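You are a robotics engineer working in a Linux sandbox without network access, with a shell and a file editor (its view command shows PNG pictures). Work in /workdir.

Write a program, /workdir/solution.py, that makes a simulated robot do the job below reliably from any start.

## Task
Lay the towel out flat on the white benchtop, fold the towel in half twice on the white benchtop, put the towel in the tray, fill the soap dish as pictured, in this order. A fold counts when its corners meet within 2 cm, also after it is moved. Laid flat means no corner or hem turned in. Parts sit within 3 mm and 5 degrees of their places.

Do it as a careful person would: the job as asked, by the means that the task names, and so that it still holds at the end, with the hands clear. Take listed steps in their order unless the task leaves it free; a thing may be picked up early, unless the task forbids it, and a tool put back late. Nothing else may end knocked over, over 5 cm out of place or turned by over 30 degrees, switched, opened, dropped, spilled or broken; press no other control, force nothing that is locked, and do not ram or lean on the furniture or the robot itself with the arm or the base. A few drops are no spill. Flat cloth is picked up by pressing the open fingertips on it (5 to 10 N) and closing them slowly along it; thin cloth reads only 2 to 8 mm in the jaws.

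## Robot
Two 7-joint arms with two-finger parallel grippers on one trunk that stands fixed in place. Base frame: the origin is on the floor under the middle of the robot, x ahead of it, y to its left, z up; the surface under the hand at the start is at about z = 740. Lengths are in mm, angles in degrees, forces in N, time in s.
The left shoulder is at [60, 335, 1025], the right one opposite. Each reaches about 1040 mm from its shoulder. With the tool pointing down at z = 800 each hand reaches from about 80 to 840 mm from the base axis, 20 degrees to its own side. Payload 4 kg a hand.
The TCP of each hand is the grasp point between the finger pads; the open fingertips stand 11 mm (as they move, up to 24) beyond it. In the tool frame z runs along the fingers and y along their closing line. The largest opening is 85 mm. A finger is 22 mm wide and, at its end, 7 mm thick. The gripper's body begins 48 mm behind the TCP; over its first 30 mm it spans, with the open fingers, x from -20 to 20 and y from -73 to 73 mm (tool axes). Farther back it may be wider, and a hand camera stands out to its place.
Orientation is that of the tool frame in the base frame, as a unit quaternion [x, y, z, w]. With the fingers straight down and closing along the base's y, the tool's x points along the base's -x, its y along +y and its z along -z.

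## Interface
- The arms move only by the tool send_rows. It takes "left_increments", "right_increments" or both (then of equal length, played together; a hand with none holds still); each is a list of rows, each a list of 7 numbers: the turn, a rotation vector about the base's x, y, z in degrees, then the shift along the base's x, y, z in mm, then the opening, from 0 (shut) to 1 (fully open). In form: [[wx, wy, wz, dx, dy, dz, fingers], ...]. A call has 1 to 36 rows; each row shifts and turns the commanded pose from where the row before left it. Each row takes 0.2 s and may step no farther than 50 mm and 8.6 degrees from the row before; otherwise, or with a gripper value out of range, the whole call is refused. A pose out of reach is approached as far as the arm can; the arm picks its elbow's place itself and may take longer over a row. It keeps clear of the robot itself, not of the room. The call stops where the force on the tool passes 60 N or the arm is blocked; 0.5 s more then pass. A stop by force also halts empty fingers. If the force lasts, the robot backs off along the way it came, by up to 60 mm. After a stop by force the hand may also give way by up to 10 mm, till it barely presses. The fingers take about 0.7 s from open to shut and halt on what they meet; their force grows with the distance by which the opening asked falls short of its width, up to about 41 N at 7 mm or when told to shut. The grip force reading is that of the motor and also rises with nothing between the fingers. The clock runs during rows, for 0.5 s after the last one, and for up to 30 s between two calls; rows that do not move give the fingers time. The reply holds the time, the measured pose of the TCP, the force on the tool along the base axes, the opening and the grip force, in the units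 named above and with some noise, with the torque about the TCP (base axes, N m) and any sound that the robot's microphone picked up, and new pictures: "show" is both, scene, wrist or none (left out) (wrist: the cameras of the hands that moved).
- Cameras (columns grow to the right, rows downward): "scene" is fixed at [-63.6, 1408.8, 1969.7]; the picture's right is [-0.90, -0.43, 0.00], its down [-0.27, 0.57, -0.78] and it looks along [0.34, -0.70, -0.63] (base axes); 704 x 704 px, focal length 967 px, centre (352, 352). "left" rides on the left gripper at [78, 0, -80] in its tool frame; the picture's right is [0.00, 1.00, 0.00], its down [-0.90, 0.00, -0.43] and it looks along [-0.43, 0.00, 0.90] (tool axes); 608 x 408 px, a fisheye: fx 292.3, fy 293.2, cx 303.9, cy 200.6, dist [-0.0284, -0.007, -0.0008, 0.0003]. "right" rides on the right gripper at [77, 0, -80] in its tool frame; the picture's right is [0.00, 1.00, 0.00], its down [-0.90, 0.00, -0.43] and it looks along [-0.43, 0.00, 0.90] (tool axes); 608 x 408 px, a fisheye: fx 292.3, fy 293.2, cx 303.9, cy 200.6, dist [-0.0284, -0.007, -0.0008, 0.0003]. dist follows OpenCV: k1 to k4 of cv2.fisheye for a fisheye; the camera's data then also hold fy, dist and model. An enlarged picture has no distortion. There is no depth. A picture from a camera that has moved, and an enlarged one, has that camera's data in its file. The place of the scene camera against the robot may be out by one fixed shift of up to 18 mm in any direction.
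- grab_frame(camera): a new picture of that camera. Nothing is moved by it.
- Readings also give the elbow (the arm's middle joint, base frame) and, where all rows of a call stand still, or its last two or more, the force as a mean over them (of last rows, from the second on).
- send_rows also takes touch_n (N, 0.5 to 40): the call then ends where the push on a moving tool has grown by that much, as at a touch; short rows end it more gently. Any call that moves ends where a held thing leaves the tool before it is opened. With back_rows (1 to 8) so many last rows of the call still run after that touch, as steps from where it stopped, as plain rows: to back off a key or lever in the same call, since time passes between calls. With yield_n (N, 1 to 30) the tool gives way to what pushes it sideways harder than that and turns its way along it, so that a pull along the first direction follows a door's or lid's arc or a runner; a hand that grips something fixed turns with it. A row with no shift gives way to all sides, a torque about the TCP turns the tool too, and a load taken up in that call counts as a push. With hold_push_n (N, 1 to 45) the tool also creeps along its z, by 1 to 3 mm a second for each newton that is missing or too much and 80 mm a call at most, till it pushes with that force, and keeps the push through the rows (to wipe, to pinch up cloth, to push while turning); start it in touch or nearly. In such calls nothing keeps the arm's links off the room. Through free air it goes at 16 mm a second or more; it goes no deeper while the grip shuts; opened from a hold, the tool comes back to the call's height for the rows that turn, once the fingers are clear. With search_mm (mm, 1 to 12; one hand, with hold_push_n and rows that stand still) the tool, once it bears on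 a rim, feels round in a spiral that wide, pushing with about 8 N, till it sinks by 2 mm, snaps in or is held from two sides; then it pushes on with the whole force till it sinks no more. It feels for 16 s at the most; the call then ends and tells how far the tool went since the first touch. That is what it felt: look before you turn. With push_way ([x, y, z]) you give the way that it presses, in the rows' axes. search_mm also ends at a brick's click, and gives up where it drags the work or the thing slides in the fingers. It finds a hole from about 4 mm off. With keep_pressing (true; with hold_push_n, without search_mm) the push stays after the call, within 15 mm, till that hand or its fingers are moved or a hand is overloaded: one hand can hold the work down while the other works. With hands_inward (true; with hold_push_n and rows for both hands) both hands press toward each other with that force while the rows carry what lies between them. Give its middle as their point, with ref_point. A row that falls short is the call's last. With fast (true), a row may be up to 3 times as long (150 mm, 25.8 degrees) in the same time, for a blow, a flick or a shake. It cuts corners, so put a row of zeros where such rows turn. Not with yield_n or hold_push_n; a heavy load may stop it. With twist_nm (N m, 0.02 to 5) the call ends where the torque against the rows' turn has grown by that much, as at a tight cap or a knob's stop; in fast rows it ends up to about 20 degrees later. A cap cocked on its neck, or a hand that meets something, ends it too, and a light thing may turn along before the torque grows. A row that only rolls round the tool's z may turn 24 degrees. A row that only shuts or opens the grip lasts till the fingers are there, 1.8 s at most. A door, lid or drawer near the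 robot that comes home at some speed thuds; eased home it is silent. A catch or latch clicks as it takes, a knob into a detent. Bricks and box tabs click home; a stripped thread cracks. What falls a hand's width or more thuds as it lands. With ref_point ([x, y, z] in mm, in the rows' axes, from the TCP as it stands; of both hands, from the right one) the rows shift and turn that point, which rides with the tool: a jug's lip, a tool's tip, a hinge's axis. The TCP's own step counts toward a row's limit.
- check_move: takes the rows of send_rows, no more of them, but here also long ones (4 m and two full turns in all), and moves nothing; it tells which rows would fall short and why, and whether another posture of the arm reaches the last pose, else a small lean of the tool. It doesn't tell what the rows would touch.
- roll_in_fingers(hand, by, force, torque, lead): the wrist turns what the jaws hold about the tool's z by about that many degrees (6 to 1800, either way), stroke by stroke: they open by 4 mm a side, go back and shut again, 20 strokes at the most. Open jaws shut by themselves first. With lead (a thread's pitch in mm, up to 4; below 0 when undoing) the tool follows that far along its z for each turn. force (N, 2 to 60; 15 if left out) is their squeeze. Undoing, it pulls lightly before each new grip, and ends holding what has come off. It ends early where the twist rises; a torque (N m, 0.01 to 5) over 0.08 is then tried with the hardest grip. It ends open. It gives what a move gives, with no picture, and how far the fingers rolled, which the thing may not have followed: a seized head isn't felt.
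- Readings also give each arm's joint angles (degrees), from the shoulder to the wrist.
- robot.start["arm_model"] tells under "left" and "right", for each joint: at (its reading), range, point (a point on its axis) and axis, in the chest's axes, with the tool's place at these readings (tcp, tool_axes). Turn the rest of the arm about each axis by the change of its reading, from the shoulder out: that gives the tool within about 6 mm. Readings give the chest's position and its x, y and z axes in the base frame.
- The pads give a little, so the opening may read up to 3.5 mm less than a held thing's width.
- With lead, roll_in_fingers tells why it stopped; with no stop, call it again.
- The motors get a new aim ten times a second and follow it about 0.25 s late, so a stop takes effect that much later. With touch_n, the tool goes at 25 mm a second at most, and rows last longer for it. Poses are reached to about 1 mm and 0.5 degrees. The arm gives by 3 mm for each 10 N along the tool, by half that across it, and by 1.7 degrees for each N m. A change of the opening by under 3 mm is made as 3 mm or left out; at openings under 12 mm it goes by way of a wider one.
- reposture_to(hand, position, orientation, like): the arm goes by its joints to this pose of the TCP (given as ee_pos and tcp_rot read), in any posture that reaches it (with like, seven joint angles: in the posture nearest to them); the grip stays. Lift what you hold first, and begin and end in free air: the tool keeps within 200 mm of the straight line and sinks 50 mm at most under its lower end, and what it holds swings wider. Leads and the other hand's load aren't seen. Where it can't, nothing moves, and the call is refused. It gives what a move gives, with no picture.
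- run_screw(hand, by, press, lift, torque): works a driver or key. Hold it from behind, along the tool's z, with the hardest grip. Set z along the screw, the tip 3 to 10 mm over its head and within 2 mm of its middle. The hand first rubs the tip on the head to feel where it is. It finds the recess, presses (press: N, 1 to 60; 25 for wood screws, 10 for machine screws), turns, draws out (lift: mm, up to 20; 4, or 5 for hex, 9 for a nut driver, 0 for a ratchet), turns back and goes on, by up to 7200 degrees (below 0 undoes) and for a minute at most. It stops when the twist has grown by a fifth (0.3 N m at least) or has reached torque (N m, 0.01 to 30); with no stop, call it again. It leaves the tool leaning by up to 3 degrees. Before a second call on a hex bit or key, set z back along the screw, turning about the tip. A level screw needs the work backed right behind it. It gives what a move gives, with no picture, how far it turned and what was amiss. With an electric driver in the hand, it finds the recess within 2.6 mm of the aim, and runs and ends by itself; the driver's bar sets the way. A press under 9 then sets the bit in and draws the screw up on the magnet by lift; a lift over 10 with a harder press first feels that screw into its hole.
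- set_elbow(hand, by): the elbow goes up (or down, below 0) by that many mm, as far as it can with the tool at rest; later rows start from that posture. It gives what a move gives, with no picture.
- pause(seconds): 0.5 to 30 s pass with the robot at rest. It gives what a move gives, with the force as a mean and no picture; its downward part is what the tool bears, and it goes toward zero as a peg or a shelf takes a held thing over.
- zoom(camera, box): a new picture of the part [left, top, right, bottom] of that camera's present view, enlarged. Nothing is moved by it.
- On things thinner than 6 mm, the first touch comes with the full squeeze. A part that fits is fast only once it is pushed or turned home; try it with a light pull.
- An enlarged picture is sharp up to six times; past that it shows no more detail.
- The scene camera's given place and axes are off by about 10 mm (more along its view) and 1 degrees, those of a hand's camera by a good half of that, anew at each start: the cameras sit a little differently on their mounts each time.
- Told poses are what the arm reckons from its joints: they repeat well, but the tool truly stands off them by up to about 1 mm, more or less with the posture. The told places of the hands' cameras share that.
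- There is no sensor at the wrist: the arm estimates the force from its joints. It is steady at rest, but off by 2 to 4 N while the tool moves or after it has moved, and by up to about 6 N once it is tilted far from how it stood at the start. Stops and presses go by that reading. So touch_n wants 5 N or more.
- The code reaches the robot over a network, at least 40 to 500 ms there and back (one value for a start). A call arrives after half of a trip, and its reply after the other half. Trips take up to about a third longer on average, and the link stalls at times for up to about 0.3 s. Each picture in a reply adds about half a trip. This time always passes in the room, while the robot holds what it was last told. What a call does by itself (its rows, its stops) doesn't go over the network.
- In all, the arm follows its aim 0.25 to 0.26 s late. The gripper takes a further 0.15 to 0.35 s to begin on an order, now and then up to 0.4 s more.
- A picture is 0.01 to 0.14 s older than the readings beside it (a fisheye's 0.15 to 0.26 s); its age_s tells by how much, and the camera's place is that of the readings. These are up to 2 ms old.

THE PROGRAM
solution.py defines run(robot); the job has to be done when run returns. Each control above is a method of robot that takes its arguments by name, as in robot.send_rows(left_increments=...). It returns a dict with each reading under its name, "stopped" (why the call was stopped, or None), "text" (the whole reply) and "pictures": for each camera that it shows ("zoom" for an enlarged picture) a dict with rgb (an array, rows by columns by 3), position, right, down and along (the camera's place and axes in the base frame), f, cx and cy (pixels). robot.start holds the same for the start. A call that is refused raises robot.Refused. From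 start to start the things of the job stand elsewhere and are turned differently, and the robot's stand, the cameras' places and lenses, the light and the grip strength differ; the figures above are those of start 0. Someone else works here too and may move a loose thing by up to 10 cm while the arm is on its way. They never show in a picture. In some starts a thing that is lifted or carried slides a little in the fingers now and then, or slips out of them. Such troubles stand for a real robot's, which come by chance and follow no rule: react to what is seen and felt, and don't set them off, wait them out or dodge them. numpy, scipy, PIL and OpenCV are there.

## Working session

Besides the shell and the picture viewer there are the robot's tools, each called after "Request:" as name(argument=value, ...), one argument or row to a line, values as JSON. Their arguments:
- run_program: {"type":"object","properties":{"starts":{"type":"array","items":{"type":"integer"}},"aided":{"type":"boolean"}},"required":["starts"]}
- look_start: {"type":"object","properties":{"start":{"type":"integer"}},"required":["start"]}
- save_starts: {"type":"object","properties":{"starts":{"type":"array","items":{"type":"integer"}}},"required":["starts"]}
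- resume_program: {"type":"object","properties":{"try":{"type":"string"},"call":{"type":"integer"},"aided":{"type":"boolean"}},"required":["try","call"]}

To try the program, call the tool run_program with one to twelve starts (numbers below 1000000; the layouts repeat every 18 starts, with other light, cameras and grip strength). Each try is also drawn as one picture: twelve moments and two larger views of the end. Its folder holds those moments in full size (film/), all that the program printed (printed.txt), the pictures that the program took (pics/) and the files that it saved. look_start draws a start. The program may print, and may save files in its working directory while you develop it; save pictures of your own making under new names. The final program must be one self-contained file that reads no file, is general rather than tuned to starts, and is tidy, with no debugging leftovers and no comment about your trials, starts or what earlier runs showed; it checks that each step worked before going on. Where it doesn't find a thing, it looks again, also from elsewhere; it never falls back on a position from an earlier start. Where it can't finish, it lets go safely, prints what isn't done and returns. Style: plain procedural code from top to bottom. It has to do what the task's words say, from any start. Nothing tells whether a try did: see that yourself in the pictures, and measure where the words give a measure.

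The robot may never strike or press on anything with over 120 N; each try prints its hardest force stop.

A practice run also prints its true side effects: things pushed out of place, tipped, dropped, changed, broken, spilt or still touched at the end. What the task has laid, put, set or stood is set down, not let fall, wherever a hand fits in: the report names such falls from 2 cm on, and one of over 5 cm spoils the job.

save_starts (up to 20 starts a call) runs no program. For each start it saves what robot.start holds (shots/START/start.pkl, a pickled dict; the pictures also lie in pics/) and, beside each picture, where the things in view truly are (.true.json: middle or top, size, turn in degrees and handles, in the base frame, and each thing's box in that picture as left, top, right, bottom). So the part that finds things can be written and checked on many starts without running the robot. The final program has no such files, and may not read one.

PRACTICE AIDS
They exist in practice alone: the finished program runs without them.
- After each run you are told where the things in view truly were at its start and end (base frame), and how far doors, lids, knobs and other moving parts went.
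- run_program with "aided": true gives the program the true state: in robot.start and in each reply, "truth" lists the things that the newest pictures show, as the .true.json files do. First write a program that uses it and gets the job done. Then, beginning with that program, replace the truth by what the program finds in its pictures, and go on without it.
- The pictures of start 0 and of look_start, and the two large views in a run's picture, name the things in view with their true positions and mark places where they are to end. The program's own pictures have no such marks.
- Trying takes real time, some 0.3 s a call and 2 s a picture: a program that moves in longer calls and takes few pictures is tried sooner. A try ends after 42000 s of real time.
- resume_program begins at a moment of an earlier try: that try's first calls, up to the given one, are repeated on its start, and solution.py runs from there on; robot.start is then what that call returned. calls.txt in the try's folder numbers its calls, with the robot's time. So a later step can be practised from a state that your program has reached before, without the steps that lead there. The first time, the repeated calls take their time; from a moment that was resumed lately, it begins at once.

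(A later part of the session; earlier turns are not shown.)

```bash
cd /workdir && cat src/b_motion.py
```

```text
# ---------------------------------------------------------------- moving

def pose(hand):
    return vec(*S['reply'][hand + '_ee_pos']), Rotation.from_quat(S['reply'][hand + '_tcp_rot'])


def width_of(hand):
    return S['reply'][hand + '_width']


def finger_reach(width):
    """How far the fingertips stand beyond the TCP at this opening."""
    return np.sqrt(57.15 ** 2 - (width / 2 - 5.2) ** 2) - 32.5


def tip_of(hand):
    """Place of the fingertips, with their height over the bench."""
    position, turn = pose(hand)
    return position + turn.apply([0, 0, finger_reach(width_of(hand))]) - [0, 0, BENCH]


def middle_yaw(hand, place):
    """The yaw in the middle of the last joint's range. The fingers close along yaw + 90."""
    return heading(np.asarray(place)[:2] - SHOULDER[hand][:2]) - 10 * SIDE[hand] + 180


def yaw_of(hand):
    position, turn = pose(hand)
    middle = middle_yaw(hand, position)
    return middle + wrap(heading(turn.apply([0, 1, 0])) - 90 - middle)


def yaw_to_close(hand, place, way, later_turn=0.0):
    """Of the two yaws that close the fingers along a way, the one that leaves room for a later turn."""
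    middle = middle_yaw(hand, place) - later_turn / 2
    return middle + wrap(heading(way) - 90 - middle, 180)


def within_reach(hand, position, fingers):
    """Whether the arm, elbow up, reaches this TCP position with the fingers pointing this way."""
    arm = position - 310 * fingers - SHOULDER[hand]
    if not 262 < length(arm) < 703:
        return False
    bend = np.arccos(np.clip((length(arm) ** 2 + 314 ** 2 - 420 ** 2) / (2 * 314 * length(arm)), -1, 1))
    rise = np.arcsin(unit(arm)[2]) - bend
    return vec(*(unit(arm[:2]) * np.cos(rise)), np.sin(rise)) @ fingers > np.cos(np.radians(111))


def hand_pose(hand, tip, yaw, lean=(0.0, 0.0), width=0.0, level=False):
    """TCP pose that puts the lowest fingertip at tip, with the wrist leaning the way of lean by its length.

    The wrist leans further toward the shoulder, or away from it, where the arm would not reach.
    With level, it leans only so that both fingertips stay equally high.
    """
    tip = vec(*tip) + [0, 0, BENCH]
    middle = middle_yaw(hand, tip)
    yaw = np.clip(yaw, middle - 145, middle + 145)
    homeward = unit((SHOULDER[hand] - tip)[:2]) * (1 if length((SHOULDER[hand] - tip)[:2]) > 380 else -1)
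    for extra in range(76):
        tilt = homeward * extra + lean
        if level:
            tilt = along(yaw) * (tilt @ along(yaw))
        turn = (Rotation.from_rotvec([-tilt[1], tilt[0], 0], degrees=True)
                * Rotation.from_euler('yz', [180, yaw], degrees=True))
        axes = turn.as_matrix()
        position = tip - axes[:, 2] * finger_reach(width) + [0, 0, 11 * abs(axes[2, 0]) + 7 * abs(axes[2, 1])]
        if within_reach(hand, position, axes[:, 2]):
            break
    return position, turn


def lean_at(hand, place, other=None):
    """Leans that keep the hand off what stands at the back of the bench, and off the other hand."""
    back = np.interp(place[0] - S['edge'], (210, 300), (0, 20))
    aside = 0 if other is None else np.interp(abs(other[1] - place[1]), (60, 260), (27, 0))
    return vec(-back, SIDE[hand] * aside)


def move(paths, step=45.0, rows=1, rest=0, **options):
    """Drive each hand through its list of (position, turn, opening); None keeps what was."""
    now = {hand: (*pose(hand), S['asked'][hand]) for hand in paths}
    plan = {hand: [] for hand in paths}
    for goals in zip(*paths.values()):
        legs = {}
        for hand, goal in zip(paths, goals):
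            old = now[hand]
            new = now[hand] = tuple(o if g is None else g for g, o in zip(goal, old))
            legs[hand] = ((new[1] * old[1].inv()).as_rotvec(degrees=True), new[0] - old[0], old[2], new[2])
        count = max(rows, *(int(np.ceil(max(length(w) / 8.3, length(d) / step))) for w, d, _, _ in legs.values()))
        for hand, (w, d, first, last) in legs.items():
            plan[hand] += [[*w / count, *d / count, (first + (last - first) * (i + 1) / count) / 85]
                           for i in range(count)]
    for hand in paths:
        S['asked'][hand] = now[hand][2]
        plan[hand] = np.array(plan[hand] + [[0] * 6 + [now[hand][2] / 85]] * rest, float).tolist()
    for first in range(0, len(plan[hand]), 36):
        S['reply'] = S['robot'].send_rows(**{h + '_increments': plan[h][first:first + 36] for h in paths}, **options)
        if S['reply']['stopped']:
            break
    if options:
        return bool(S['reply']['stopped'])
    for hand in paths:
        if length(pose(hand)[0] - now[hand][0]) > 20:
            raise Mishap(f"the {hand} hand did not get there: {S['reply']['stopped'] or 'out of reach'}")
    return False


def shift(hands, by, **options):
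    return move({hand: [(pose(hand)[0] + by, None, None)] for hand in hands}, **options)


def grip(hands, width, **options):
    return move({hand: [(None, None, width)] for hand in hands}, **options)


def travel(goals, clear=110.0):
    """Take hands over everything on the bench to their goals (tip, yaw, lean, width, level)."""
    paths = {}
    for hand, (tip, yaw, lean, width, level) in goals.items():
        start, first_yaw = tip_of(hand), yaw_of(hand)
        up = vec(*start[:2], max(start[2], clear))
        over = vec(*tip[:2], max(tip[2], clear))
        halfway = (up + over) / 2
        paths[hand] = [(pose(hand)[0] + up - start, None, None),
                       (*hand_pose(hand, halfway, (first_yaw + yaw) / 2, lean_at(hand, halfway)), width),
                       (*hand_pose(hand, over, yaw, lean, width, level), width),
                       (*hand_pose(hand, tip, yaw, lean, width, level), width)]
    move(paths)


def parked(hand):
    return vec(330, 580 * SIDE[hand], 340), 180, vec(0, 0), 85, False


def posture_for(hand, position, turn):
    """Joint angles for a pose with the elbow up and the last joint near the middle of its range."""
    model = S['robot'].start['arm_model'][hand]
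    bearing = heading(position - SHOULDER[hand])
    joints = vec(-SIDE[hand] * bearing, 40, -20, 70, 10, 70, SIDE[hand] * bearing)
    for _ in range(60):
        spin, offset, axes, points = np.eye(3), vec(*S['robot'].start['chest position']), [], []
        for axis, point, angle in zip(model['axis'], model['point'], joints - model['at']):
            axes.append(spin @ axis)
            points.append(spin @ point + offset)
            own = Rotation.from_rotvec(unit(axis) * angle, degrees=True).as_matrix()
            spin, offset = spin @ own, offset + spin @ (point - own @ point)
        tcp = spin @ model['tcp'] + offset
        twist = turn * Rotation.from_matrix(spin @ np.array(model['tool_axes']).T).inv()
        jacobian = np.array([np.r_[np.cross(a, tcp - p), 300 * a] for a, p in zip(axes, points)]).T
        jacobian[:, 2] = 0
        change = np.degrees(np.linalg.solve(jacobian.T @ jacobian + 100 * np.eye(7),
                                            jacobian.T @ np.r_[position - tcp, 300 * twist.as_rotvec()]))
        joints += change / max(1, np.abs(change).max() / 15)
    return joints


def take_posture(hand, goal):
    position, turn = hand_pose(hand, *goal)
    S['reply'] = S['robot'].reposture_to(hand=hand, position=position.tolist(), orientation=turn.as_quat().tolist(),
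                                         like=posture_for(hand, position, turn).tolist())


# ---------------------------------------------------------------- looking

def photo(box=None):
    """A picture from the right hand: the whole view, or a box of it enlarged."""
    if box is None:
        picture = S['robot'].grab_frame(camera='right')['pictures']['right']
    else:
        picture = S['robot'].zoom(camera='right', box=[int(v) for v in box])['pictures']['zoom']
    return dict(picture, position=vec(*picture['position']), tool=pose('right')[1])


def close_up(whole, place, height, radius):
    """An enlarged picture of what lies round a place."""
    point = vec(*place, BENCH + height)
    half = int(np.clip(radius * whole['f'] / length(point - whole['position']), 36, 150))
    middle = np.clip(project(whole, point), half, np.array(whole['rgb'].shape[1::-1]) - half).astype(int)
    return photo(np.r_[middle - half, middle + half])


def look_down(place, height):
    """Hold the camera high over a place; gives the whole view and its middle enlarged."""
    travel({'right': (vec(place[0] - 50, place[1], height), 180, vec(-13, 0), 85, False)})
    return photo(), photo([152, 0, 456, 304])


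def survey():
    """Find the bench's front and right edges, the towel and the tray."""
    for x, y in ((490, -80), (430, -40), (540, -130)):
        travel({'right': (vec(x, y, 480), 180, vec(-18, 0), 85, False)})
        picture, low = photo(), vec(150, -700)
        S['white'] = vec(0, 0)
        S['white'] = np.nanmedian(plan_view(picture, (450, -400), (750, 400), 0, 4.0)[..., :2], axis=(0, 1))
        view = plan_view(picture, low, (950, 700), 0, 2.0)
        towel = biggest_outline(cloth_mask(view), low, 2.0)
        if towel is None:
            continue
        row, column = ((towel.min(0) - low) / 2).astype(int)
        front = first_line(view[:, 150:550], row, 0.72)
        right = front and first_line(view[front + 10:front + 160].swapaxes(0, 1).copy(), column - 80, 0.95)
        tray = right and find_tray(picture, (low[0] + 2 * front, towel[:, 1].mean()), (1000, 700))
        if tray:
            S['edge'], S['right end'] = low + (2 * front, 2 * right)
            S['tray'], S['towel'] = tray, towel
            return picture
    raise GiveUp('the bench, the towel and the tray were not all found')


def find_parts():
    """Where the soap dish's loose parts lie, seen from high up."""
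    low, high = vec(S['edge'] + 20, S['right end'] + 20), vec(S['edge'] + 520, S['right end'] + 640)
    missing = [name for name in PARTS if name not in S['fitted']]
    taken = []
    for dx, dy in ((200, 250), (150, 150), (260, 380)):
        picture = look_down((S['edge'] + dx, S['right end'] + dy), 400)[1]
        for name in list(missing):
            place, fit = spot_part(picture, name, low, high, 1.0, taken=taken)
            if fit > 0.45:
                S['parts'][name] = place
                taken.append(place)
                missing.remove(name)
        if not missing:
            return
    raise GiveUp('not found: ' + ', '.join(missing))


def calibrate():
    """Work out how the right camera sits on its hand, by looking at the soap from five sides."""
    for _ in range(3):
        soap, pictures = S['parts']['soap'], []
        x = min(soap[0] - 50, S['edge'] + 150)
        for tip, yaw, lean in (((x, soap[1] + 230, 340), 180, -13), ((x, soap[1] - 200, 340), 180, -13),
                               ((*soap, 120), 270, 0), ((*soap, 120), 180, 0), ((*soap, 120), 90, 0)):
            travel({'right': (vec(*tip), yaw, vec(lean, 0), 85, False)})
            pictures.append(close_up(photo(), soap, 8, 70))
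        for _ in range(2):
            places = [spot_part(picture, 'soap', soap - 30, soap + 30, 0.7)[0] for picture in pictures]
            sights = [(picture, project(picture, vec(*fit_rim(picture, 'soap', place)[0], BENCH + 8)))
                      for picture, place in zip(pictures, places)]
            S['mount'], miss = fit_mount(sights, soap)
        if miss < 0.8:
            return
        S['mount'] = np.zeros(6)
        find_parts()
    raise GiveUp('the camera could not be calibrated')
```

```bash
cd /workdir && cat src/d_towel.py src/e_run.py
```

```text
# ---------------------------------------------------------------- the towel

PINCH = dict(outer=6.0, width=36.0, inset=14.0, press=7.0)


def work_middle():
    return vec(S['edge'] + 170, S['left end'] - 255)


def see_towel(place=None):
    """The towel's outline, its tips and its bounding rectangle."""
    clear_view()
    place = work_middle() if place is None else place
    low, high = vec(S['edge'] - 40, place[1] - 440), vec(S['edge'] + 520, place[1] + 520)
    for height in (320, 450):
        whole, near = (plan_view(picture, low, high, 4, 1.0) for picture in look_down(place, height))
        view = np.where(np.isnan(near), whole, near)
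        outline = biggest_outline(cloth_mask(cv2.GaussianBlur(view, (0, 0), 1.0)), low, 1.0)
        if outline is not None and cv2.contourArea(outline) > 8000:
            edges = np.hypot(*slopes(view, 1.2))
            S['towel'], S['view'] = outline, (view, low)
            return dict(fit_rectangle(outline), outline=outline, corners=find_corners(outline, edges[..., 2], low),
                        edges=edges.max(-1), low=low)
    raise GiveUp('the towel is not to be seen')


def holds_cloth(hand):
    return S['asked'][hand] == 0 and width_of(hand) > 0.9


def check_holds(hands):
    for hand in hands:
        if not holds_cloth(hand):
            raise Mishap(f'the {hand} hand does not hold the towel')


def pinch(spots, height=14.0, leans=None, level=True):
    """Press open fingertips on the cloth and close them. A spot is (place, yaw, opening, slide while closing)."""
    other = {hand: next((spots[h][0] for h in spots if h != hand), None) for hand in spots}
    leans = leans or {hand: lean_at(hand, spots[hand][0], other[hand]) for hand in spots}
    goals = {hand: (vec(*place, height), yaw, leans[hand], width, level)
             for hand, (place, yaw, width, _) in spots.items()}
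    apart = {hand: (tip + vec(0, 70 * SIDE[hand] * (len(spots) - 1), 60), *rest) for hand, (tip, *rest) in goals.items()}
    if len(spots) == 2 and length(other['left'] - other['right']) < 170:
        travel(apart, clear=90)
        move({hand: [(*hand_pose(hand, *goal), None)] for hand, goal in goals.items()}, step=30)
    else:
        travel(goals, clear=90)
    for hand in spots:
        for _ in range(3):
            shift([hand], vec(0, 0, -4 - tip_of(hand)[2]), step=5, touch_n=6)
            if tip_of(hand)[2] < 22:
                break
    move({hand: [(pose(hand)[0] + vec(*spots[hand][3], 0), None, 0)] for hand in spots},
         rows=7, rest=2, hold_push_n=PINCH['press'], push_way=[0, 0, -1])
    check_holds(spots)


def corner_spot(hand, corner, way, later_turn=0.0, deeper=0.0):
    """How to pinch a corner with the fingers closing along the hem that runs the given way."""
    hem = max(corner['legs'], key=lambda leg: leg @ way)
    inward = across(hem) * np.sign(across(hem) @ corner['inward'])
    width = PINCH['width'] + deeper
    place = corner['point'] + hem * (PINCH['outer'] + width / 2) + inward * (PINCH['inset'] + deeper / 2)
    return place, yaw_to_close(hand, place, hem, later_turn), width, hem * (width / 2 - 3)


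def carry(stations, step=45.0, **options):
    """Take held cloth through stations, each a dict of hand: (tip, yaw)."""
    paths = {hand: [] for hand in stations[0]}
    for station in stations:
        for hand, (tip, yaw) in station.items():
            other = next((station[h][0] for h in station if h != hand), None)
            paths[hand].append((*hand_pose(hand, tip, yaw, lean_at(hand, tip, other)), None))
    stopped = move(paths, step, **options)
    check_holds(paths)
    return stopped


def release(hands, outward=0):
    """Open and rise. With outward, the hands part as they open, which smooths out what they had gathered."""
    slide = PINCH['width'] / 2 * outward
    move({hand: [(pose(hand)[0] + [0, SIDE[hand] * slide, 0], None, PINCH['width'] + 4)] for hand in hands},
         rows=5, rest=1)
    shift(hands, vec(0, 0, 50), step=20)


def clear_view():
    """The left hand goes out of the way, unless it holds the towel."""
    if not holds_cloth('left') and length(tip_of('left') - parked('left')[0]) > 50:
        travel({'left': parked('left')})


def laying_curve(hang, drag, last):
    """The path that keeps hanging cloth taut as it lands: how far the grip is from its goal, and how high."""
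    curve = [(hang + drag, hang + 5)]
    for share in (0.03, 0.1, 0.2, 0.35, 0.5, 0.7):
        pull, hanging = 0.8 * share * hang, (1 - share) * hang
        ahead = share * hang + pull * np.arcsinh(hanging / pull)
        height = np.hypot(hanging, pull) - pull
        curve.append((hang - ahead + drag * height / hang, max(height, last + 8)))
    return curve + [(0, last)]


def draw_flat(holds, way, hang, drag, last=7.0):
    """Lower hanging cloth while drawing it along way. A hold is a hand's last place and its yaw."""
    def station(back, height):
        return {hand: (vec(*(place - way * back), height), yaw) for hand, (place, yaw) in holds.items()}

    top = max(hang + 30, tip_of(next(iter(holds)))[2])
    carry([station(hang + drag + 15, top), station(hang + drag + 15, hang + 30)], 35)
    carry([station(*point) for point in laying_curve(hang, drag, last)], 30)


def farthest_tip(towel, place):
    return max(towel['corners'], key=lambda corner: length(corner['point'] - place) + 25 * corner['sure'])


def draw_out(corner, misses):
    """Hang the towel from the left hand and draw it out, so that its lowest corner lies bare. The hand holds on."""
    travel({'right': parked('right')})
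    sideways = across(corner['point'] - SHOULDER['left'][:2])
    hem = max(corner['legs'], key=lambda leg: abs(leg @ sideways))
    pinch({'left': corner_spot('left', corner, hem, deeper=min(8 * misses, 24))}, 65)
    start, yaw, middle = tip_of('left'), yaw_of('left'), work_middle()
    carry([{'left': (start + [0, 0, 60], yaw)}, {'left': (vec(*(start[:2] + middle) / 2, 260), yaw)},
           {'left': (vec(*middle, 500), 150)}])
    draw_flat({'left': (vec(middle[0], S['left end'] + 130), 150)}, vec(0, 1), DIAGONAL - 30, 85, last=42)


def lay_by_two(hang, way, widest, top):
    """Hang the towel from both hands, pull it taut between them, and draw it out along way."""
    left, right = tip_of('left')[:2], tip_of('right')[:2]
    start, bearing = (left + right) / 2, heading(left - right)
    turn = wrap(90 - bearing)
    yaws = {hand: yaw_of(hand) for hand in HANDS}
    slack = min(length(left - right), widest - 40) - 15

    def holds(middle, share, apart):
        return {hand: (middle + SIDE[hand] * apart / 2 * along(bearing + turn * share), yaws[hand] + turn * share)
                for hand in HANDS}

    def station(middle, height, share):
        return {hand: (vec(*place, height), yaw) for hand, (place, yaw) in holds(middle, share, slack).items()}

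    carry([station(start, 60, 0), station((start + work_middle()) / 2, top / 2, 0)]
          + [station(work_middle(), top, share) for share in np.linspace(0, 1, 2 + int(abs(turn) / 30))])
    taut = shift(['right'], vec(0, slack - widest, 0), step=5, touch_n=6)
    span = length(tip_of('left') - tip_of('right')) - (10 if taut else 0)
    end = work_middle() + way * (SHORT / 2 - 9 if hang > 250 else 95)
    draw_flat(holds(end, 1, span), way, hang, 100 if way[0] > 0 else 35)
    return span


def spread(corners, places):
    """Pinch these ends of a long hem (the left hand may hold its end already) and lay the towel out from it."""
    hem = unit(places['left'] - places['right'])
    turn = wrap(90 - heading(hem))
    surest = max(corners.values(), key=lambda corner: corner['sure'])
    way = vec(np.sign(across(hem) @ surest['inward']), 0)
    top = SHORT + 40 if len(corners) == 2 and min(c['sure'] for c in corners.values()) > 0.3 else 440
    pinch({hand: corner_spot(hand, corner, -SIDE[hand] * hem, turn) for hand, corner in corners.items()}, 25)
    lay_by_two(SHORT - PINCH['inset'], way, LONG - 45, top)
    S['drawn'] = way[0]
    release(HANDS, 1)


def untangle(towel, misses):
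    """Find a corner, then the one opposite, then one next to them, and lay the towel out by a long hem."""
    tips = [corner for corner in towel['corners'] if within_grasp(corner)] or towel['corners']
    near = [corner for corner in tips if corner['point'][1] > work_middle()[1] - 90] or tips
    tail = max(near, key=lambda corner: corner['sure'] + 0.001 * corner['point'][1])
    for _ in range(3):
        if holds_cloth('left'):
            release(['left'])
        draw_out(tail, misses)
        held = tip_of('left')[:2]
        tail = farthest_tip(see_towel(), held)
        if length(tail['point'] - held) > 385:
            break
    pinch({'right': corner_spot('right', tail, unit(held - tail['point']))}, 25)
    lay_by_two(240, vec(-1, 0), DIAGONAL - 30, 380)
    held, other = tip_of('left')[:2], tip_of('right')[:2]
    release(['right'])
    towel = see_towel()
    tips = [corner for corner in towel['corners'] if corner['sure'] > 0.25 and corner['point'][0] > held[0] + 110]

    def hem_end(corner):
        return max((held, other), key=lambda end: length(end - corner['point']))

    apex = max(tips, key=lambda c: edge_share(towel, c['point'], hem_end(c)) + 0.2 * c['sure'], default=None)
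    if apex and hem_end(apex) is held:
        spread({'right': apex}, {'left': held, 'right': apex['point']})
        return
    release(['left'])
    if apex:
        tail = min(towel['corners'], key=lambda corner: length(corner['point'] - other + (0, 30)) - 130 * corner['sure'])
        spread({'left': apex, 'right': tail}, {'left': apex['point'], 'right': tail['point']})


def four_corners(towel):
    """The tips nearest to the corners of the bounding rectangle, in turn round it, starting along a long side."""
    u, v = towel['way'] * towel['size'][1] / 2, across(towel['way']) * towel['size'][0] / 2
    return [min(towel['corners'], key=lambda corner: length(corner['point'] - towel['middle'] - place))
            for place in (u + v, v - u, -u - v, u - v)]


def is_flat(towel):
    corners = four_corners(towel)
    sides = [length(a['point'] - b['point']) for a, b in zip(corners, corners[1:] + corners[:1])]
    return (cv2.contourArea(towel['outline']) > 0.935 * SHORT * LONG and all(c['square'] for c in corners)
            and all(0.92 * full < side < full + 8 for side, full in zip(sides, (LONG, SHORT) * 2)))


def within_grasp(corner):
    """Whether a corner lies on the bare bench, clear of the tray."""
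    point = corner['point']
    return (S['edge'] + 2 < point[0] < S['edge'] + 370
            and cv2.pointPolygonTest(tray_outline(), tuple(map(float, point)), True) < -12)


def best_hem(towel):
    """The two bare corners that most surely end a long hem, by hand, or None. Not the hem held last, if it can be helped."""
    corners = [corner for corner in towel['corners'] if within_grasp(corner)]
    hems = []
    for a in corners:
        for b in corners:
            hem = a['point'] - b['point']
            straight = min(max(leg @ unit(hem) * sign for leg in c['legs']) for c, sign in ((a, -1), (b, 1)))
            if hem[1] > 0 and straight > 0.93 and LONG - 45 < length(hem) < LONG + 6:
                fresh = (a['inward'][0] + b['inward'][0]) * S['drawn'] > 0
                bare = min(edge_share(towel, a['point'], b['point']), edge_share(towel, b['point'], a['point']))
                hems.append((min(a['sure'], b['sure']) * bare ** 3 * (2.5 if fresh else 1), {'left': a, 'right': b}))
    merit, hem = max(hems, key=lambda hem: hem[0], default=(0, None))
    return hem if merit > 0.2 else None


def put_towel_down():
    """After a mishap: whichever hands still hold the towel lay it on the bench and let go."""
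    holding = [hand for hand in HANDS if holds_cloth(hand)]
    empty = [hand for hand in HANDS if hand not in holding]
    if empty:
        grip(empty, 50, rows=2)
        travel({hand: parked(hand) for hand in empty})
    if holding:
        middle = np.mean([tip_of(hand) for hand in holding], axis=0)
        aside = work_middle() - middle[:2]
        shift(holding, vec(*aside, max(0, 60 - middle[2])) if middle[2] > 30 else vec(0, 0, 0), step=30, touch_n=25)
        shift(holding, vec(0, 0, min(0, 30 - min(tip_of(hand)[2] for hand in holding))), step=30, touch_n=25)
        release(holding)


def lay_flat():
    """Look, take hold of the best corners and lay the towel out, until it lies flat."""
    misses = 0
    for _ in range(ROUNDS):
        try:
            towel = see_towel()
            if is_flat(towel):
                return towel
            hem = best_hem(towel)
            if hem:
                spread(hem, {hand: corner['point'] for hand, corner in hem.items()})
            else:
                untangle(towel, misses)
            misses = 0
        except Mishap:
            misses += 1
            put_towel_down()
    raise GiveUp('the towel does not lie flat')


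FOLD = dict(first=28.0, second=36.0, inset=17.0, inset2=15.0, bias1=3.0, bias2=3.0, stretch=4.0, tilt=0.0,
            third=44.0, deep=34.0, slide=1.0, scoop=0.0, drag=40.0)


def carry_crease(stations, step=30.0):
    """Move both hands as one with the crease they hold. A station is its middle, its heading and its least tilt.

    The hands tilt about the crease, toward the robot, as far as they must to reach.
    """
    middle, bearing, poses = S['crease']
    paths = {hand: [] for hand in HANDS}
    for place, goal, least in stations:
        spin = Rotation.from_euler('z', goal - bearing, degrees=True)
        for tilt in np.arange(least, 70):
            turn = Rotation.from_rotvec(vec(*along(goal), 0) * -tilt, degrees=True) * spin
            new = {hand: (place + [0, 0, BENCH] + turn.apply(position - middle), turn * rotation, None)
                   for hand, (position, rotation) in poses.items()}
            if abs(goal - 90) > 45 or all(within_reach(h, p, r.apply([0, 0, 1])) for h, (p, r, _) in new.items()):
                break
        for hand in HANDS:
            paths[hand].append(new[hand])
    move(paths, step)
    check_holds(HANDS)


def take_crease(stretch):
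    """Note how the hands hold a crease, a little further apart than now. Gives its middle and heading."""
    left, right = tip_of('left'), tip_of('right')
    middle, way = (left + right) / 2, unit((left - right)[:2])
    bearing = 90 + wrap(heading(way) - 90)
    poses = {hand: (pose(hand)[0] + vec(*way, 0) * SIDE[hand] * stretch / 2, pose(hand)[1]) for hand in HANDS}
    S['crease'] = middle + [0, 0, BENCH], bearing, poses
    return middle[:2], bearing


def lay_crease(end, bearing, hang, drag, last, floor=0.0):
    """Lay down what hangs from the crease, drawing it toward the robot till the crease lies at end, and let go."""
    way = along(bearing - 90)
    carry_crease([(vec(*(end + way * (hang + drag)), floor + hang + 55), bearing, 0)], 35)
    carry_crease([(vec(*(end + way * back), floor + height), bearing, FOLD['tilt'] * (1 - height / (hang + 5)))
                  for back, height in laying_curve(hang, drag, last)], 25)
    move({hand: [(pose(hand)[0] + vec(*(-way * 12), 20 * np.sin(np.radians(FOLD['tilt']))), None, 40)] for hand in HANDS}, rows=5, rest=1)
    shift(HANDS, vec(*(-way * 8), 60), step=20)
    shift(['left'], vec(0, 120, 30))


def line_ends(towel, through, way, inset):
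    """Where a line through the towel comes within inset of its outline, by hand; way points to the left hand."""
    steps = np.arange(0, 260.0)
    return {hand: through + SIDE[hand] * way * (max(s for s in steps if cv2.pointPolygonTest(
        towel['outline'], tuple(map(float, through + SIDE[hand] * way * s)), False) > 0 or s == 0) - inset)
            for hand in HANDS}


def fold_lengthwise(towel):
    """Pinch both ends of the long middle line, so that the halves hang together, and lay them down."""
    a, b, c, d = (corner['point'] for corner in four_corners(towel))
    way = unit(a + d - b - c) * np.sign((a + d - b - c)[1])
    places = line_ends(towel, (a + b + c + d) / 4 - across(way) * FOLD['bias1'], way, FOLD['inset'])
    pinch({hand: (places[hand], yaw_to_close(hand, places[hand], across(way), 90 - heading(way)), FOLD['first'], vec(0, 0))
           for hand in HANDS})
    middle, bearing = take_crease(0)
    carry_crease([(vec(*middle, SHORT / 2 + 30), bearing, 0)], 20)
    lay_crease(vec(max(S['edge'] + 35, min(S['edge'] + 130, 425)), work_middle()[1]), 90, SHORT / 2 - 12, 40, 7)


def fold_across(towel):
    """Pinch both sides of the strip's middle, so that its halves hang together, and lay them down."""
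    far = 'left' if towel['middle'][1] > 0 else 'right'
    outward = across(towel['way']) * np.sign(across(towel['way'])[0])
    way = outward * SIDE[far]
    places = line_ends(towel, towel['middle'] - across(way) * FOLD['bias2'], way, FOLD['inset2'])
    pinch({hand: (places[hand], 180 + heading(outward), FOLD['second'], vec(0, 0)) for hand in HANDS}, 20,
          {hand: outward * (9 if hand == far else -28) for hand in HANDS})
    middle, bearing = take_crease(FOLD['stretch'])
    top = LONG / 2 + 30
    carry_crease([(vec(*middle, top), bearing, 0)], 20)
    carry_crease([(vec(*middle, top), goal, 0) for goal in np.linspace(bearing, 90, 7)])
    lay_crease(vec(S['edge'] + 65, work_middle()[1] + 60), 90, LONG / 2 - 15, FOLD['drag'], 14)


def put_in_tray(towel):
    """Lift the folded towel by its last crease and lay it along the tray."""
    inward = towel['way'] * np.sign(towel['way'][0])
    way = across(inward)
    edge = line_ends(towel, towel['middle'], inward, 0)['right']
    width, deep = FOLD['third'], FOLD['deep']
    places = line_ends(towel, edge + inward * 25, way, FOLD['inset2'])
    middle, bearing = S['tray']
    goal = middle - along(bearing + 90) * 12
    aside = (goal - SHOULDER['right'][:2]) @ along(bearing + 90) - 62
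    leans = {'left': way * 8 - inward * FOLD['scoop'], 'right': -way * np.interp(aside, (800, 900), (28, 42)) - inward * FOLD['scoop']}
    pinch({hand: (places[hand] + inward * (deep - width / 2 - 25), 180 + heading(way), width,
                  inward * (width / 2 - 5) * FOLD['slide']) for hand in HANDS}, 30, leans, not FOLD['scoop'])
    start, first = take_crease(FOLD['stretch'])
    hang = LONG / 2 - 15
    carry_crease([(vec(*(start + inward * 40), 90), first, 0), (vec(*(start + inward * 110), hang + 70), first, 0)], 20)
    carry_crease([(vec(*(start + inward * 110 + (goal - start - inward * 110) * t), hang + 70), first + (bearing + 90 - first) * t, 0)
                  for t in (0.3, 0.6, 1.0)], 35)
    lay_crease(goal - along(bearing) * 92, bearing + 90, hang, 0, 14, 6)


# ---------------------------------------------------------------- the job

ROUNDS = 8


def get_ready(robot):
    S.update(robot=robot, reply=robot.start, asked={hand: 85.0 for hand in HANDS}, mount=np.zeros(6),
             edge=1000.0, parts={}, fitted=[], held=None, drawn=-1)
    take_posture('left', parked('left'))
    take_posture('right', (vec(450, -200, 400), 180, vec(-13, 0), 85, False))
    picture = survey()
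    find_parts()
    calibrate()
    survey()
    S['left end'] = float(tray_outline()[:, 1].min())
    find_parts()
    S['dish home'] = S['parts']['dish']
```

```bash
cd /workdir && cat src/c_parts.py && cat dev/dbg.py dev/x1.py dev/build.sh
```

```text
# ---------------------------------------------------------------- the soap dish's parts

def tray_outline():
    middle, bearing = S['tray']
    u = along(bearing)
    return np.float32([middle + 138 * a * u + 113 * b * across(u) for a, b in ((1, 1), (1, -1), (-1, -1), (-1, 1))])


def room_at(place, without):
    """Distance from a place to the nearest other part, or to the towel."""
    gaps = [length(place - other) - PARTS[name]['radius'] for name, other in S['parts'].items() if name != without]
    return min(gaps + [-cv2.pointPolygonTest(S['towel'], tuple(map(float, place)), True)])


def best_yaw(name, places):
    """The yaw that leaves the fingers and the camera most room at all these places."""
    def merit(yaw):
        out = PARTS[name]['grip'] / 2 + 14
        room = min(room_at(place + sign * out * along(yaw + 90), name) for place in places for sign in (1, -1))
        camera = max(place[0] - 100 * along(yaw)[0] for place in places) - S['edge']
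        tilt = max(length(hand_pose('right', (*place, 60), yaw, level=True)[1].apply([0, 0, 57])[:2])
                   for place in places)
        return min(room, 28) - 0.2 * max(0, camera - 380) - tilt - abs(yaw - 180) / 100
    return max(range(75, 286, 15), key=merit)


def hover_camera(place, yaw, height, width):
    """Hold the right camera straight over a place and take the whole view."""
    travel({'right': (vec(*(place + 78 * along(yaw)), height), yaw, vec(0, 0), width, False)}, clear=95)
    return photo()


def measure(whole, name, guess, lift=0.0, within=35):
    """The exact middle of a part that should lie near guess, or None."""
    picture = close_up(whole, guess, PARTS[name]['rim'] + lift, 80)
    place, fit = spot_part(picture, name, guess - within, guess + within, 0.7, lift)
    if fit < (0.15 if name == 'loofah' else 0.3):
        return None
    place, share = fit_rim(picture, name, place, lift)
    return place if share > 0.5 else None


def pick_part(name, goal):
    """Grip a part by its top. Gives the yaw, and how far the middle of the part's foot is from the TCP."""
    part = PARTS[name]
    yaw = best_yaw(name, [S['parts'][name], goal])
    wide = min(part['grip'] + 16, 85)
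    place = measure(hover_camera(S['parts'][name], yaw, 110, wide), name, S['parts'][name])
    if place is None:
        raise Mishap(f'the {name} is not where it was')
    S['parts'][name] = place
    turn = hand_pose('right', (*place, 100), yaw, level=True)[1]
    fingers = turn.apply([0, 0, finger_reach(part['grip'])])
    position = vec(*place, BENCH + part['hold']) - fingers
    move({'right': [(position + [0, 0, 95], turn, wide), (position + [0, 0, 56 - part['hold']], turn, wide)]})
    if move({'right': [(position, turn, wide)]}, step=5, touch_n=10):
        raise Mishap(f'the fingers met something beside the {name}')
    grip(['right'], part['grip'] - part['squeeze'], rows=3, rest=3)
    S['held'] = name
    check_part()
    return yaw, vec(*place, BENCH) - pose('right')[0]


def check_part():
    """A hard part keeps the jaws wider than asked for as long as it is between them."""
    name = S['held']
    empty = name != 'loofah' and width_of('right') < S['asked']['right'] + 1.5
    if empty or 'left the tool' in str(S['reply']['stopped']):
        S['held'] = None
        raise Mishap(f'the {name} is not in the fingers')


def clearance(name, start, goal):
    """How high a part must be lifted to pass what lies between two places."""
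    path = np.linspace(start, goal, 40)
    heights = [PARTS[other]['height'] + 12 for other, place in S['parts'].items() if other != name
               and np.linalg.norm(path - place, axis=1).min() < PARTS[name]['radius'] + PARTS[other]['radius'] + 16]
    on_towel = max(cv2.pointPolygonTest(S['towel'], tuple(map(float, p)), True) for p in path[8:]) > -45
    return max(heights + [85 if on_towel else 10])


def carry_part(offset, goal, lift):
    """Take the held part's foot over a place, at this height above the bench."""
    here = pose('right')[0]
    there = vec(*goal, BENCH + lift) - offset
    try:
        move({'right': [(vec(*here[:2], max(here[2], there[2])), None, None),
                        (vec(*there[:2], max(here[2], there[2])), None, None), (there, None, None)]}, step=25)
    finally:
        check_part()


def offset_in_hand(name, offset):
    """Where the held part really sits in the fingers; it may have slid or been lost."""
    foot = pose('right')[0] + offset
    place = measure(photo(), name, foot[:2], foot[2] - BENCH, 12)
    if place is None:
        raise Mishap(f'the {name} is not seen in the fingers')
    return vec(*place, foot[2]) - pose('right')[0]


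def let_go_of_part():
    """Open and rise; a part that is still held is first set down where there is room."""
    name, S['held'] = S['held'], None
    if name and tip_of('right')[2] > PARTS[name]['hold'] + 3:
        place = free_place(name, S['right end'] + 450, tip_of('right')[:2])
        here = tip_of('right')
        move({'right': [(pose('right')[0] + vec(*(spot - here[:2]), height - here[2]), None, None)
                        for spot, height in ((here[:2], 100), (place, 100), (place, PARTS[name]['hold'] + 20))]})
        shift(['right'], vec(0, 0, -20), step=4, touch_n=8)
        S['parts'][name] = place
    grip(['right'], min(85, width_of('right') + 14), rows=2, rest=2)
    shift(['right'], vec(0, 0, max(0, 100 - tip_of('right')[2])), step=30)


def move_part(name, goal):
    offset = pick_part(name, goal)[1]
    lift = clearance(name, S['parts'][name], goal)
    carry_part(offset, goal, lift)
    if shift(['right'], vec(0, 0, -lift), step=5, touch_n=8) and pose('right')[0][2] + offset[2] > BENCH + 9:
        check_part()
        raise Mishap(f'something lies where the {name} was to go')
    S['held'], S['parts'][name] = None, goal
    let_go_of_part()


def free_place(name, leftmost, near):
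    """A roomy place on the bench for a part, no further left than leftmost."""
    places = [vec(x, y) for x in np.arange(S['edge'] + 45, S['edge'] + 311, 8)
              for y in np.arange(S['right end'] + 42, max(leftmost, S['right end'] + 43), 8)
              if length((x, y) - SHOULDER['right'][:2]) < 675
              and (name == 'dish' or length((x, y) - S['dish home']) > 60)]
    places = sorted(places, key=lambda p: min(room_at(p, name), 65) - 0.01 * length(p - near) - 0.03 * p[1])
    return max(places[::-1][:200], key=lambda p: min(room_at(p, name), 65) - 0.1 * clearance(name, near, p))


def put_dish_back():
    home = S['dish home']
    for _ in range(5):
        find_parts()
        goal = max((home + r * along(a) for r in (0, 15, 30) for a in range(0, 360, 30)),
                   key=lambda p: min(room_at(p, 'dish'), 55))
        if length(S['parts']['dish'] - home) < 40 or room_at(goal, 'dish') < 42:
            return
        try:
            move_part('dish', goal)
        except Mishap:
            let_go_of_part()


def make_room():
    """Move parts that lie where the towel is to be spread to the right end of the bench."""
    for _ in range(12):
        limits = {name: S['left end'] - (590 if name == 'dish' else 555) for name in PARTS}
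        inside = [name for name, place in S['parts'].items()
                  if place[1] > limits[name] + 8 and place[0] < S['edge'] + 410]
        if not inside:
            return
        name = 'dish' if 'dish' in inside else min(inside, key=lambda n: S['parts'][n][1])
        try:
            move_part(name, free_place(name, limits[name], S['parts'][name]))
            if len(inside) == 1:
                find_parts()
        except Mishap:
            let_go_of_part()
            find_parts()
    raise GiveUp('no room could be made for the towel')


def insert_part(name):
    """Carry a part to the dish, lower it into the mouth and let go."""
    part, dish = PARTS[name], S['parts']['dish']
    yaw, offset = pick_part(name, dish)
    rim = BENCH + PARTS['dish']['rim']
    carry_part(offset, dish + 78 * along(yaw), rim + 30 - BENCH)
    dish = measure(photo(), 'dish', dish)
    if dish is None:
        raise Mishap('the dish is not where it was')
    S['parts']['dish'] = dish
    offset = offset_in_hand(name, offset)
    position = vec(*dish, rim) - offset
    move({'right': [(position + [0, 0, 25], None, None), (position + [0, 0, 5], None, None)]}, step=25)
    move({'right': [(position + [0, 0, 3], None, None)]})
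    shift(['right'], vec(0, 0, -part['enters'] - 6), step=2, touch_n=7)
    entered = position[2] - pose('right')[0][2]
    if not part['enters'] - 2.5 < entered < part['enters'] + 2.5:
        raise Mishap(f'the {name} did not go into the dish')
    if name == 'lid':
        shift(['right'], vec(0, 0, 0), rows=5, hold_push_n=12)
    else:
        shift(['right'], vec(0, 0, 1.5))
    S['held'] = None
    let_go_of_part()
    return yaw


def look_in_dish(name, yaw):
    dish = S['parts']['dish']
    whole = hover_camera(dish, yaw, 130, 85)
    picture = close_up(whole, dish, 50, 60)
    top = PARTS[name]['seat'] + PARTS[name]['rim']
    return np.nanmedian(plan_view(picture, dish - 14, dish + 14, top, 0.5), axis=(0, 1)), spot_part(picture, name, dish - 10, dish + 10, 0.7, PARTS[name]['seat'])


def fill_dish():
    for name in ('grid', 'loofah', 'soap', 'lid'):
        for _ in range(6):
            try:
                look_in_dish(name, insert_part(name))
                break
            except Mishap:
                let_go_of_part()
                find_parts()
        else:
            raise GiveUp(f'the {name} could not be put in')
        S['fitted'].append(name)
        del S['parts'][name]


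# ======== dev harness
import pickle, traceback, functools
LOG = open('log.txt', 'w')
NM = {'soap': 'round soap', 'grid': 'drain grid', 'loofah': 'loofah pad', 'dish': 'soap dish', 'lid': 'dish lid'}
def fmt(v):
    if isinstance(v, dict): return '{' + ' '.join('%s:%s' % (k, fmt(x)) for k, x in v.items() if k not in ('rgb', 'outline', 'corners', 'legs', 'flaws', 'edges', 'low')) + '}' if 'rgb' not in v else 'pic'
    if isinstance(v, np.ndarray) and v.size > 12: return 'arr'
    if isinstance(v, (list, tuple, np.ndarray)): return '(' + ','.join(fmt(x) for x in v) + ')'
    if isinstance(v, (float, np.floating)): return '%.2f' % v if abs(v) < 3 else '%.1f' % v if abs(v) < 100 else '%.0f' % v
    if isinstance(v, Rotation): return 'R'
    return str(v)
def log(*a):
    LOG.write('%6.1f #%d ' % (S.get('reply', {}).get('clock', 0), CALLS[0]) + ' '.join(x if isinstance(x, str) else fmt(x) for x in a) + '\n'); LOG.flush()
TRUTH = {}; CALLS = [0]; VIEWS = [0]
class Spy:
    def __init__(self, robot): self.r = robot; self.start = robot.start; self.Refused = robot.Refused; self.see(robot.start)
    def see(self, r):
        for t in r.get('truth', []) or []: TRUTH[t['name']] = t
    def __getattr__(self, n):
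        f = getattr(self.r, n)
        def g(**k):
            r = f(**k); self.see(r)
            if n != 'grab_frame': CALLS[0] += 1
            if r.get('stopped') and 'touch_n' not in k: log('STOP', r['stopped'])
            return r
        return g
def hands():
    r = S['reply']
    return ' '.join('%s%s w%.1f F%s' % (h[0].upper(), fmt(tip_of(h)), width_of(h), fmt([int(x) for x in r[h + '_ft_force']])) for h in HANDS)
def spy(name, show_args=True, show_hands=False):
    f = globals()[name]
    def g(*a, **k):
        if show_args == 2: log('>', name, a)
        try: r = f(*a, **k)
        except Exception as e:
            if not getattr(e, 'seen', 0): log('!!', name, repr(e), hands(), S['reply']['left_joint angles'], S['reply']['right_joint angles']); e.seen = 1
            raise
        if show_args != 2: log(name, a if show_args else '', '->', r, hands() if show_hands else '')
        return r
    globals()[name] = g
def towel_hook():
    f = globals()['see_towel']
    def g(*a, **k):
        t = f(*a, **k); view, low = S['view']; T = TRUTH.get('towel', {})
        G = np.nan_to_num(view); im = np.exp(np.stack([G[..., 2] - G[..., 1], G[..., 2], G[..., 2] + G[..., 0]], -1)) - 10
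        im = im.clip(0, 255).astype(np.uint8)[::-1, ::-1].copy(); H, W = im.shape[:2]
        px = lambda p: (int(W - 1 - (p[1] - low[1])), int(H - 1 - (p[0] - low[0])))
        for i, c in enumerate(T.get('own_corners', [])): cv2.circle(im, px(c), 4, (255, 0, 0), 1); cv2.putText(im, 'c%d' % i + (' z%d' % (c[2] - 740) if c[2] > 745 else ''), (px(c)[0] + 6, px(c)[1] + 22), 0, .55, (255, 0, 0), 2)
        for c in t['corners']: cv2.putText(im, '%.2f' % c['sure'], (px(c['point'])[0] + 6, px(c['point'])[1] - 6), 0, .6, (0, 110, 0), 2)
        cv2.putText(im, '%s v%d t%d %s gap%.0f' % (S.get('id', ''), VIEWS[0], S['reply']['clock'], fmt(t['size']), t['gap']), (150, 25), 0, .8, (0, 0, 255), 2)
        cv2.imwrite('v%02d.jpg' % VIEWS[0], im[30:, 130:-100] if 0 else im[:, 130:-100])
        pickle.dump(dict(view=view.astype(np.float16), low=low, truth=T, left=tip_of('left'), holds=holds_cloth('left'), edge=S['edge'], tray=S['tray']), open('v%02d.pkl' % VIEWS[0], 'wb'))
        log('VIEW', VIEWS[0], 'size', t['size'], 'gap', t['gap'], 'true', T.get('own_corners'), T.get('lies_open'), [(c['point'], c['sure']) for c in t['corners'] if c['sure'] > .1]); VIEWS[0] += 1
        return t
    globals()['see_towel'] = g
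towel_hook()
for n in ['pinch', 'lay_by_two', 'is_flat']: spy(n, True, True)
for n in ['measure', 'fit_mount']: spy(n, n == 'measure')
for n in ['move_part', 'insert_part', 'spread', 'untangle', 'draw_out', 'put_towel_down', 'release']: spy(n, 2)
for n in ['pick_part', 'offset_in_hand']: spy(n, True, True)
spy('carry', False, True)
def layout(robot):
    p = np.array(robot.start['left_ee_pos'][:2])
    T = {t['name']: t for t in robot.start.get('truth', [])}
    if 'towel' not in T: return -1
    return {573:0, 638:1, 572:2, 570:3, 469:4, 444:5, 628:6, 538:7, 627:8, 532:9, 585:10, 555:11, 452:12, 513:13, 500:14, 554:15, 355:16, 511:17}.get(int(T['towel']['centre'][0]), -1)
SNAP = [0]
def snap(tag, half=85):
    sc = S['robot'].start['pictures']['scene']; hs = [h for h in HANDS if S['asked'][h] < 60] or ['left']
    p = np.mean([tip_of(h) for h in hs], 0); p[2] = BENCH + p[2] / 2 + 20
    r = np.array([sc['right'], sc['down'], sc['along']]) @ (p - sc['position']); c = np.clip(352 + sc['f'] * r[:2] / r[2], half, 704 - half)
    im = S['robot'].zoom(camera='scene', box=[int(c[0] - half), int(c[1] - half), int(c[0] + half), int(c[1] + half)])['pictures']['zoom']['rgb']
    im = cv2.resize(im[..., ::-1], (500, 500), interpolation=cv2.INTER_AREA); cv2.putText(im, '%s %d %s' % (S.get('id'), SNAP[0], tag), (5, 25), 0, .9, (0, 0, 255), 2)
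    cv2.imwrite('s%02d.jpg' % SNAP[0], im); T = TRUTH.get('towel', {}); log('SNAP', SNAP[0], tag, T.get('own_corners'), T.get('lies_open')); SNAP[0] += 1
def snap_after(name):
    f = globals()[name]
    def g(*a, **k):
        r = f(*a, **k)
        if S.get('snap'): snap(name)
        return r
    globals()[name] = g
for n in ['pinch', 'carry_crease', 'lay_crease']: snap_after(n)
spy('carry_crease', False, True)
for n in ['fold_lengthwise', 'fold_across', 'put_in_tray']: spy(n, 2)
spy('look_in_dish')
ROUNDS = 4
VAR = [dict(slide=1., deep=34., scoop=0.), dict(slide=1., deep=34., scoop=12.), dict(slide=0., deep=40., scoop=0.)]
def run(robot):
    k = layout(robot); S['id'] = 's%d' % k
    n = [0,1,2,3,4,5,7,8,9,10,11,15].index(k)
    try:
        get_ready(Spy(robot)); log('ready', S['edge'], S['right end'], S['left end'], S['parts'])
        make_room(); log('room', S['parts'])
        t = lay_flat(); print('FLAT', VIEWS[0])
        if n % 2: FOLD.update(tilt=30., bias1=2., bias2=1.)
        S['snap'] = 1; fold_lengthwise(t)
        fold_across(see_towel())
        FOLD.update(VAR[n // 2 % 3], tilt=0.); log('VAR', n // 2 % 3)
        tray = S['tray']; S['tray'] = (vec(S['edge'] + 160, work_middle()[1] + 70), 0.)
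        try: put_in_tray(see_towel())
        finally: S['tray'] = tray
        FOLD.update(VAR[(n // 2 + 1) % 3]); log('VAR', (n // 2 + 1) % 3)
        put_in_tray(see_towel())
        see_towel(S['tray'][0] - (0, 200))
    except Exception as e:
        log(traceback.format_exc()); print(repr(e))
    try:
        S['snap'] = 0; put_towel_down(); clear_view()
        put_dish_back()
        fill_dish(); print('FILLED')
    except Exception as e:
        log(traceback.format_exc()); print(repr(e))
cat src/a_vision.py src/b_motion.py src/c_parts.py src/d_towel.py src/e_run.py ${1:+dev/dbg.py dev/$1.py} > solution.py
python -m pyflakes solution.py 2>/dev/null || python -c "import ast;ast.parse(open('solution.py').read())"
```

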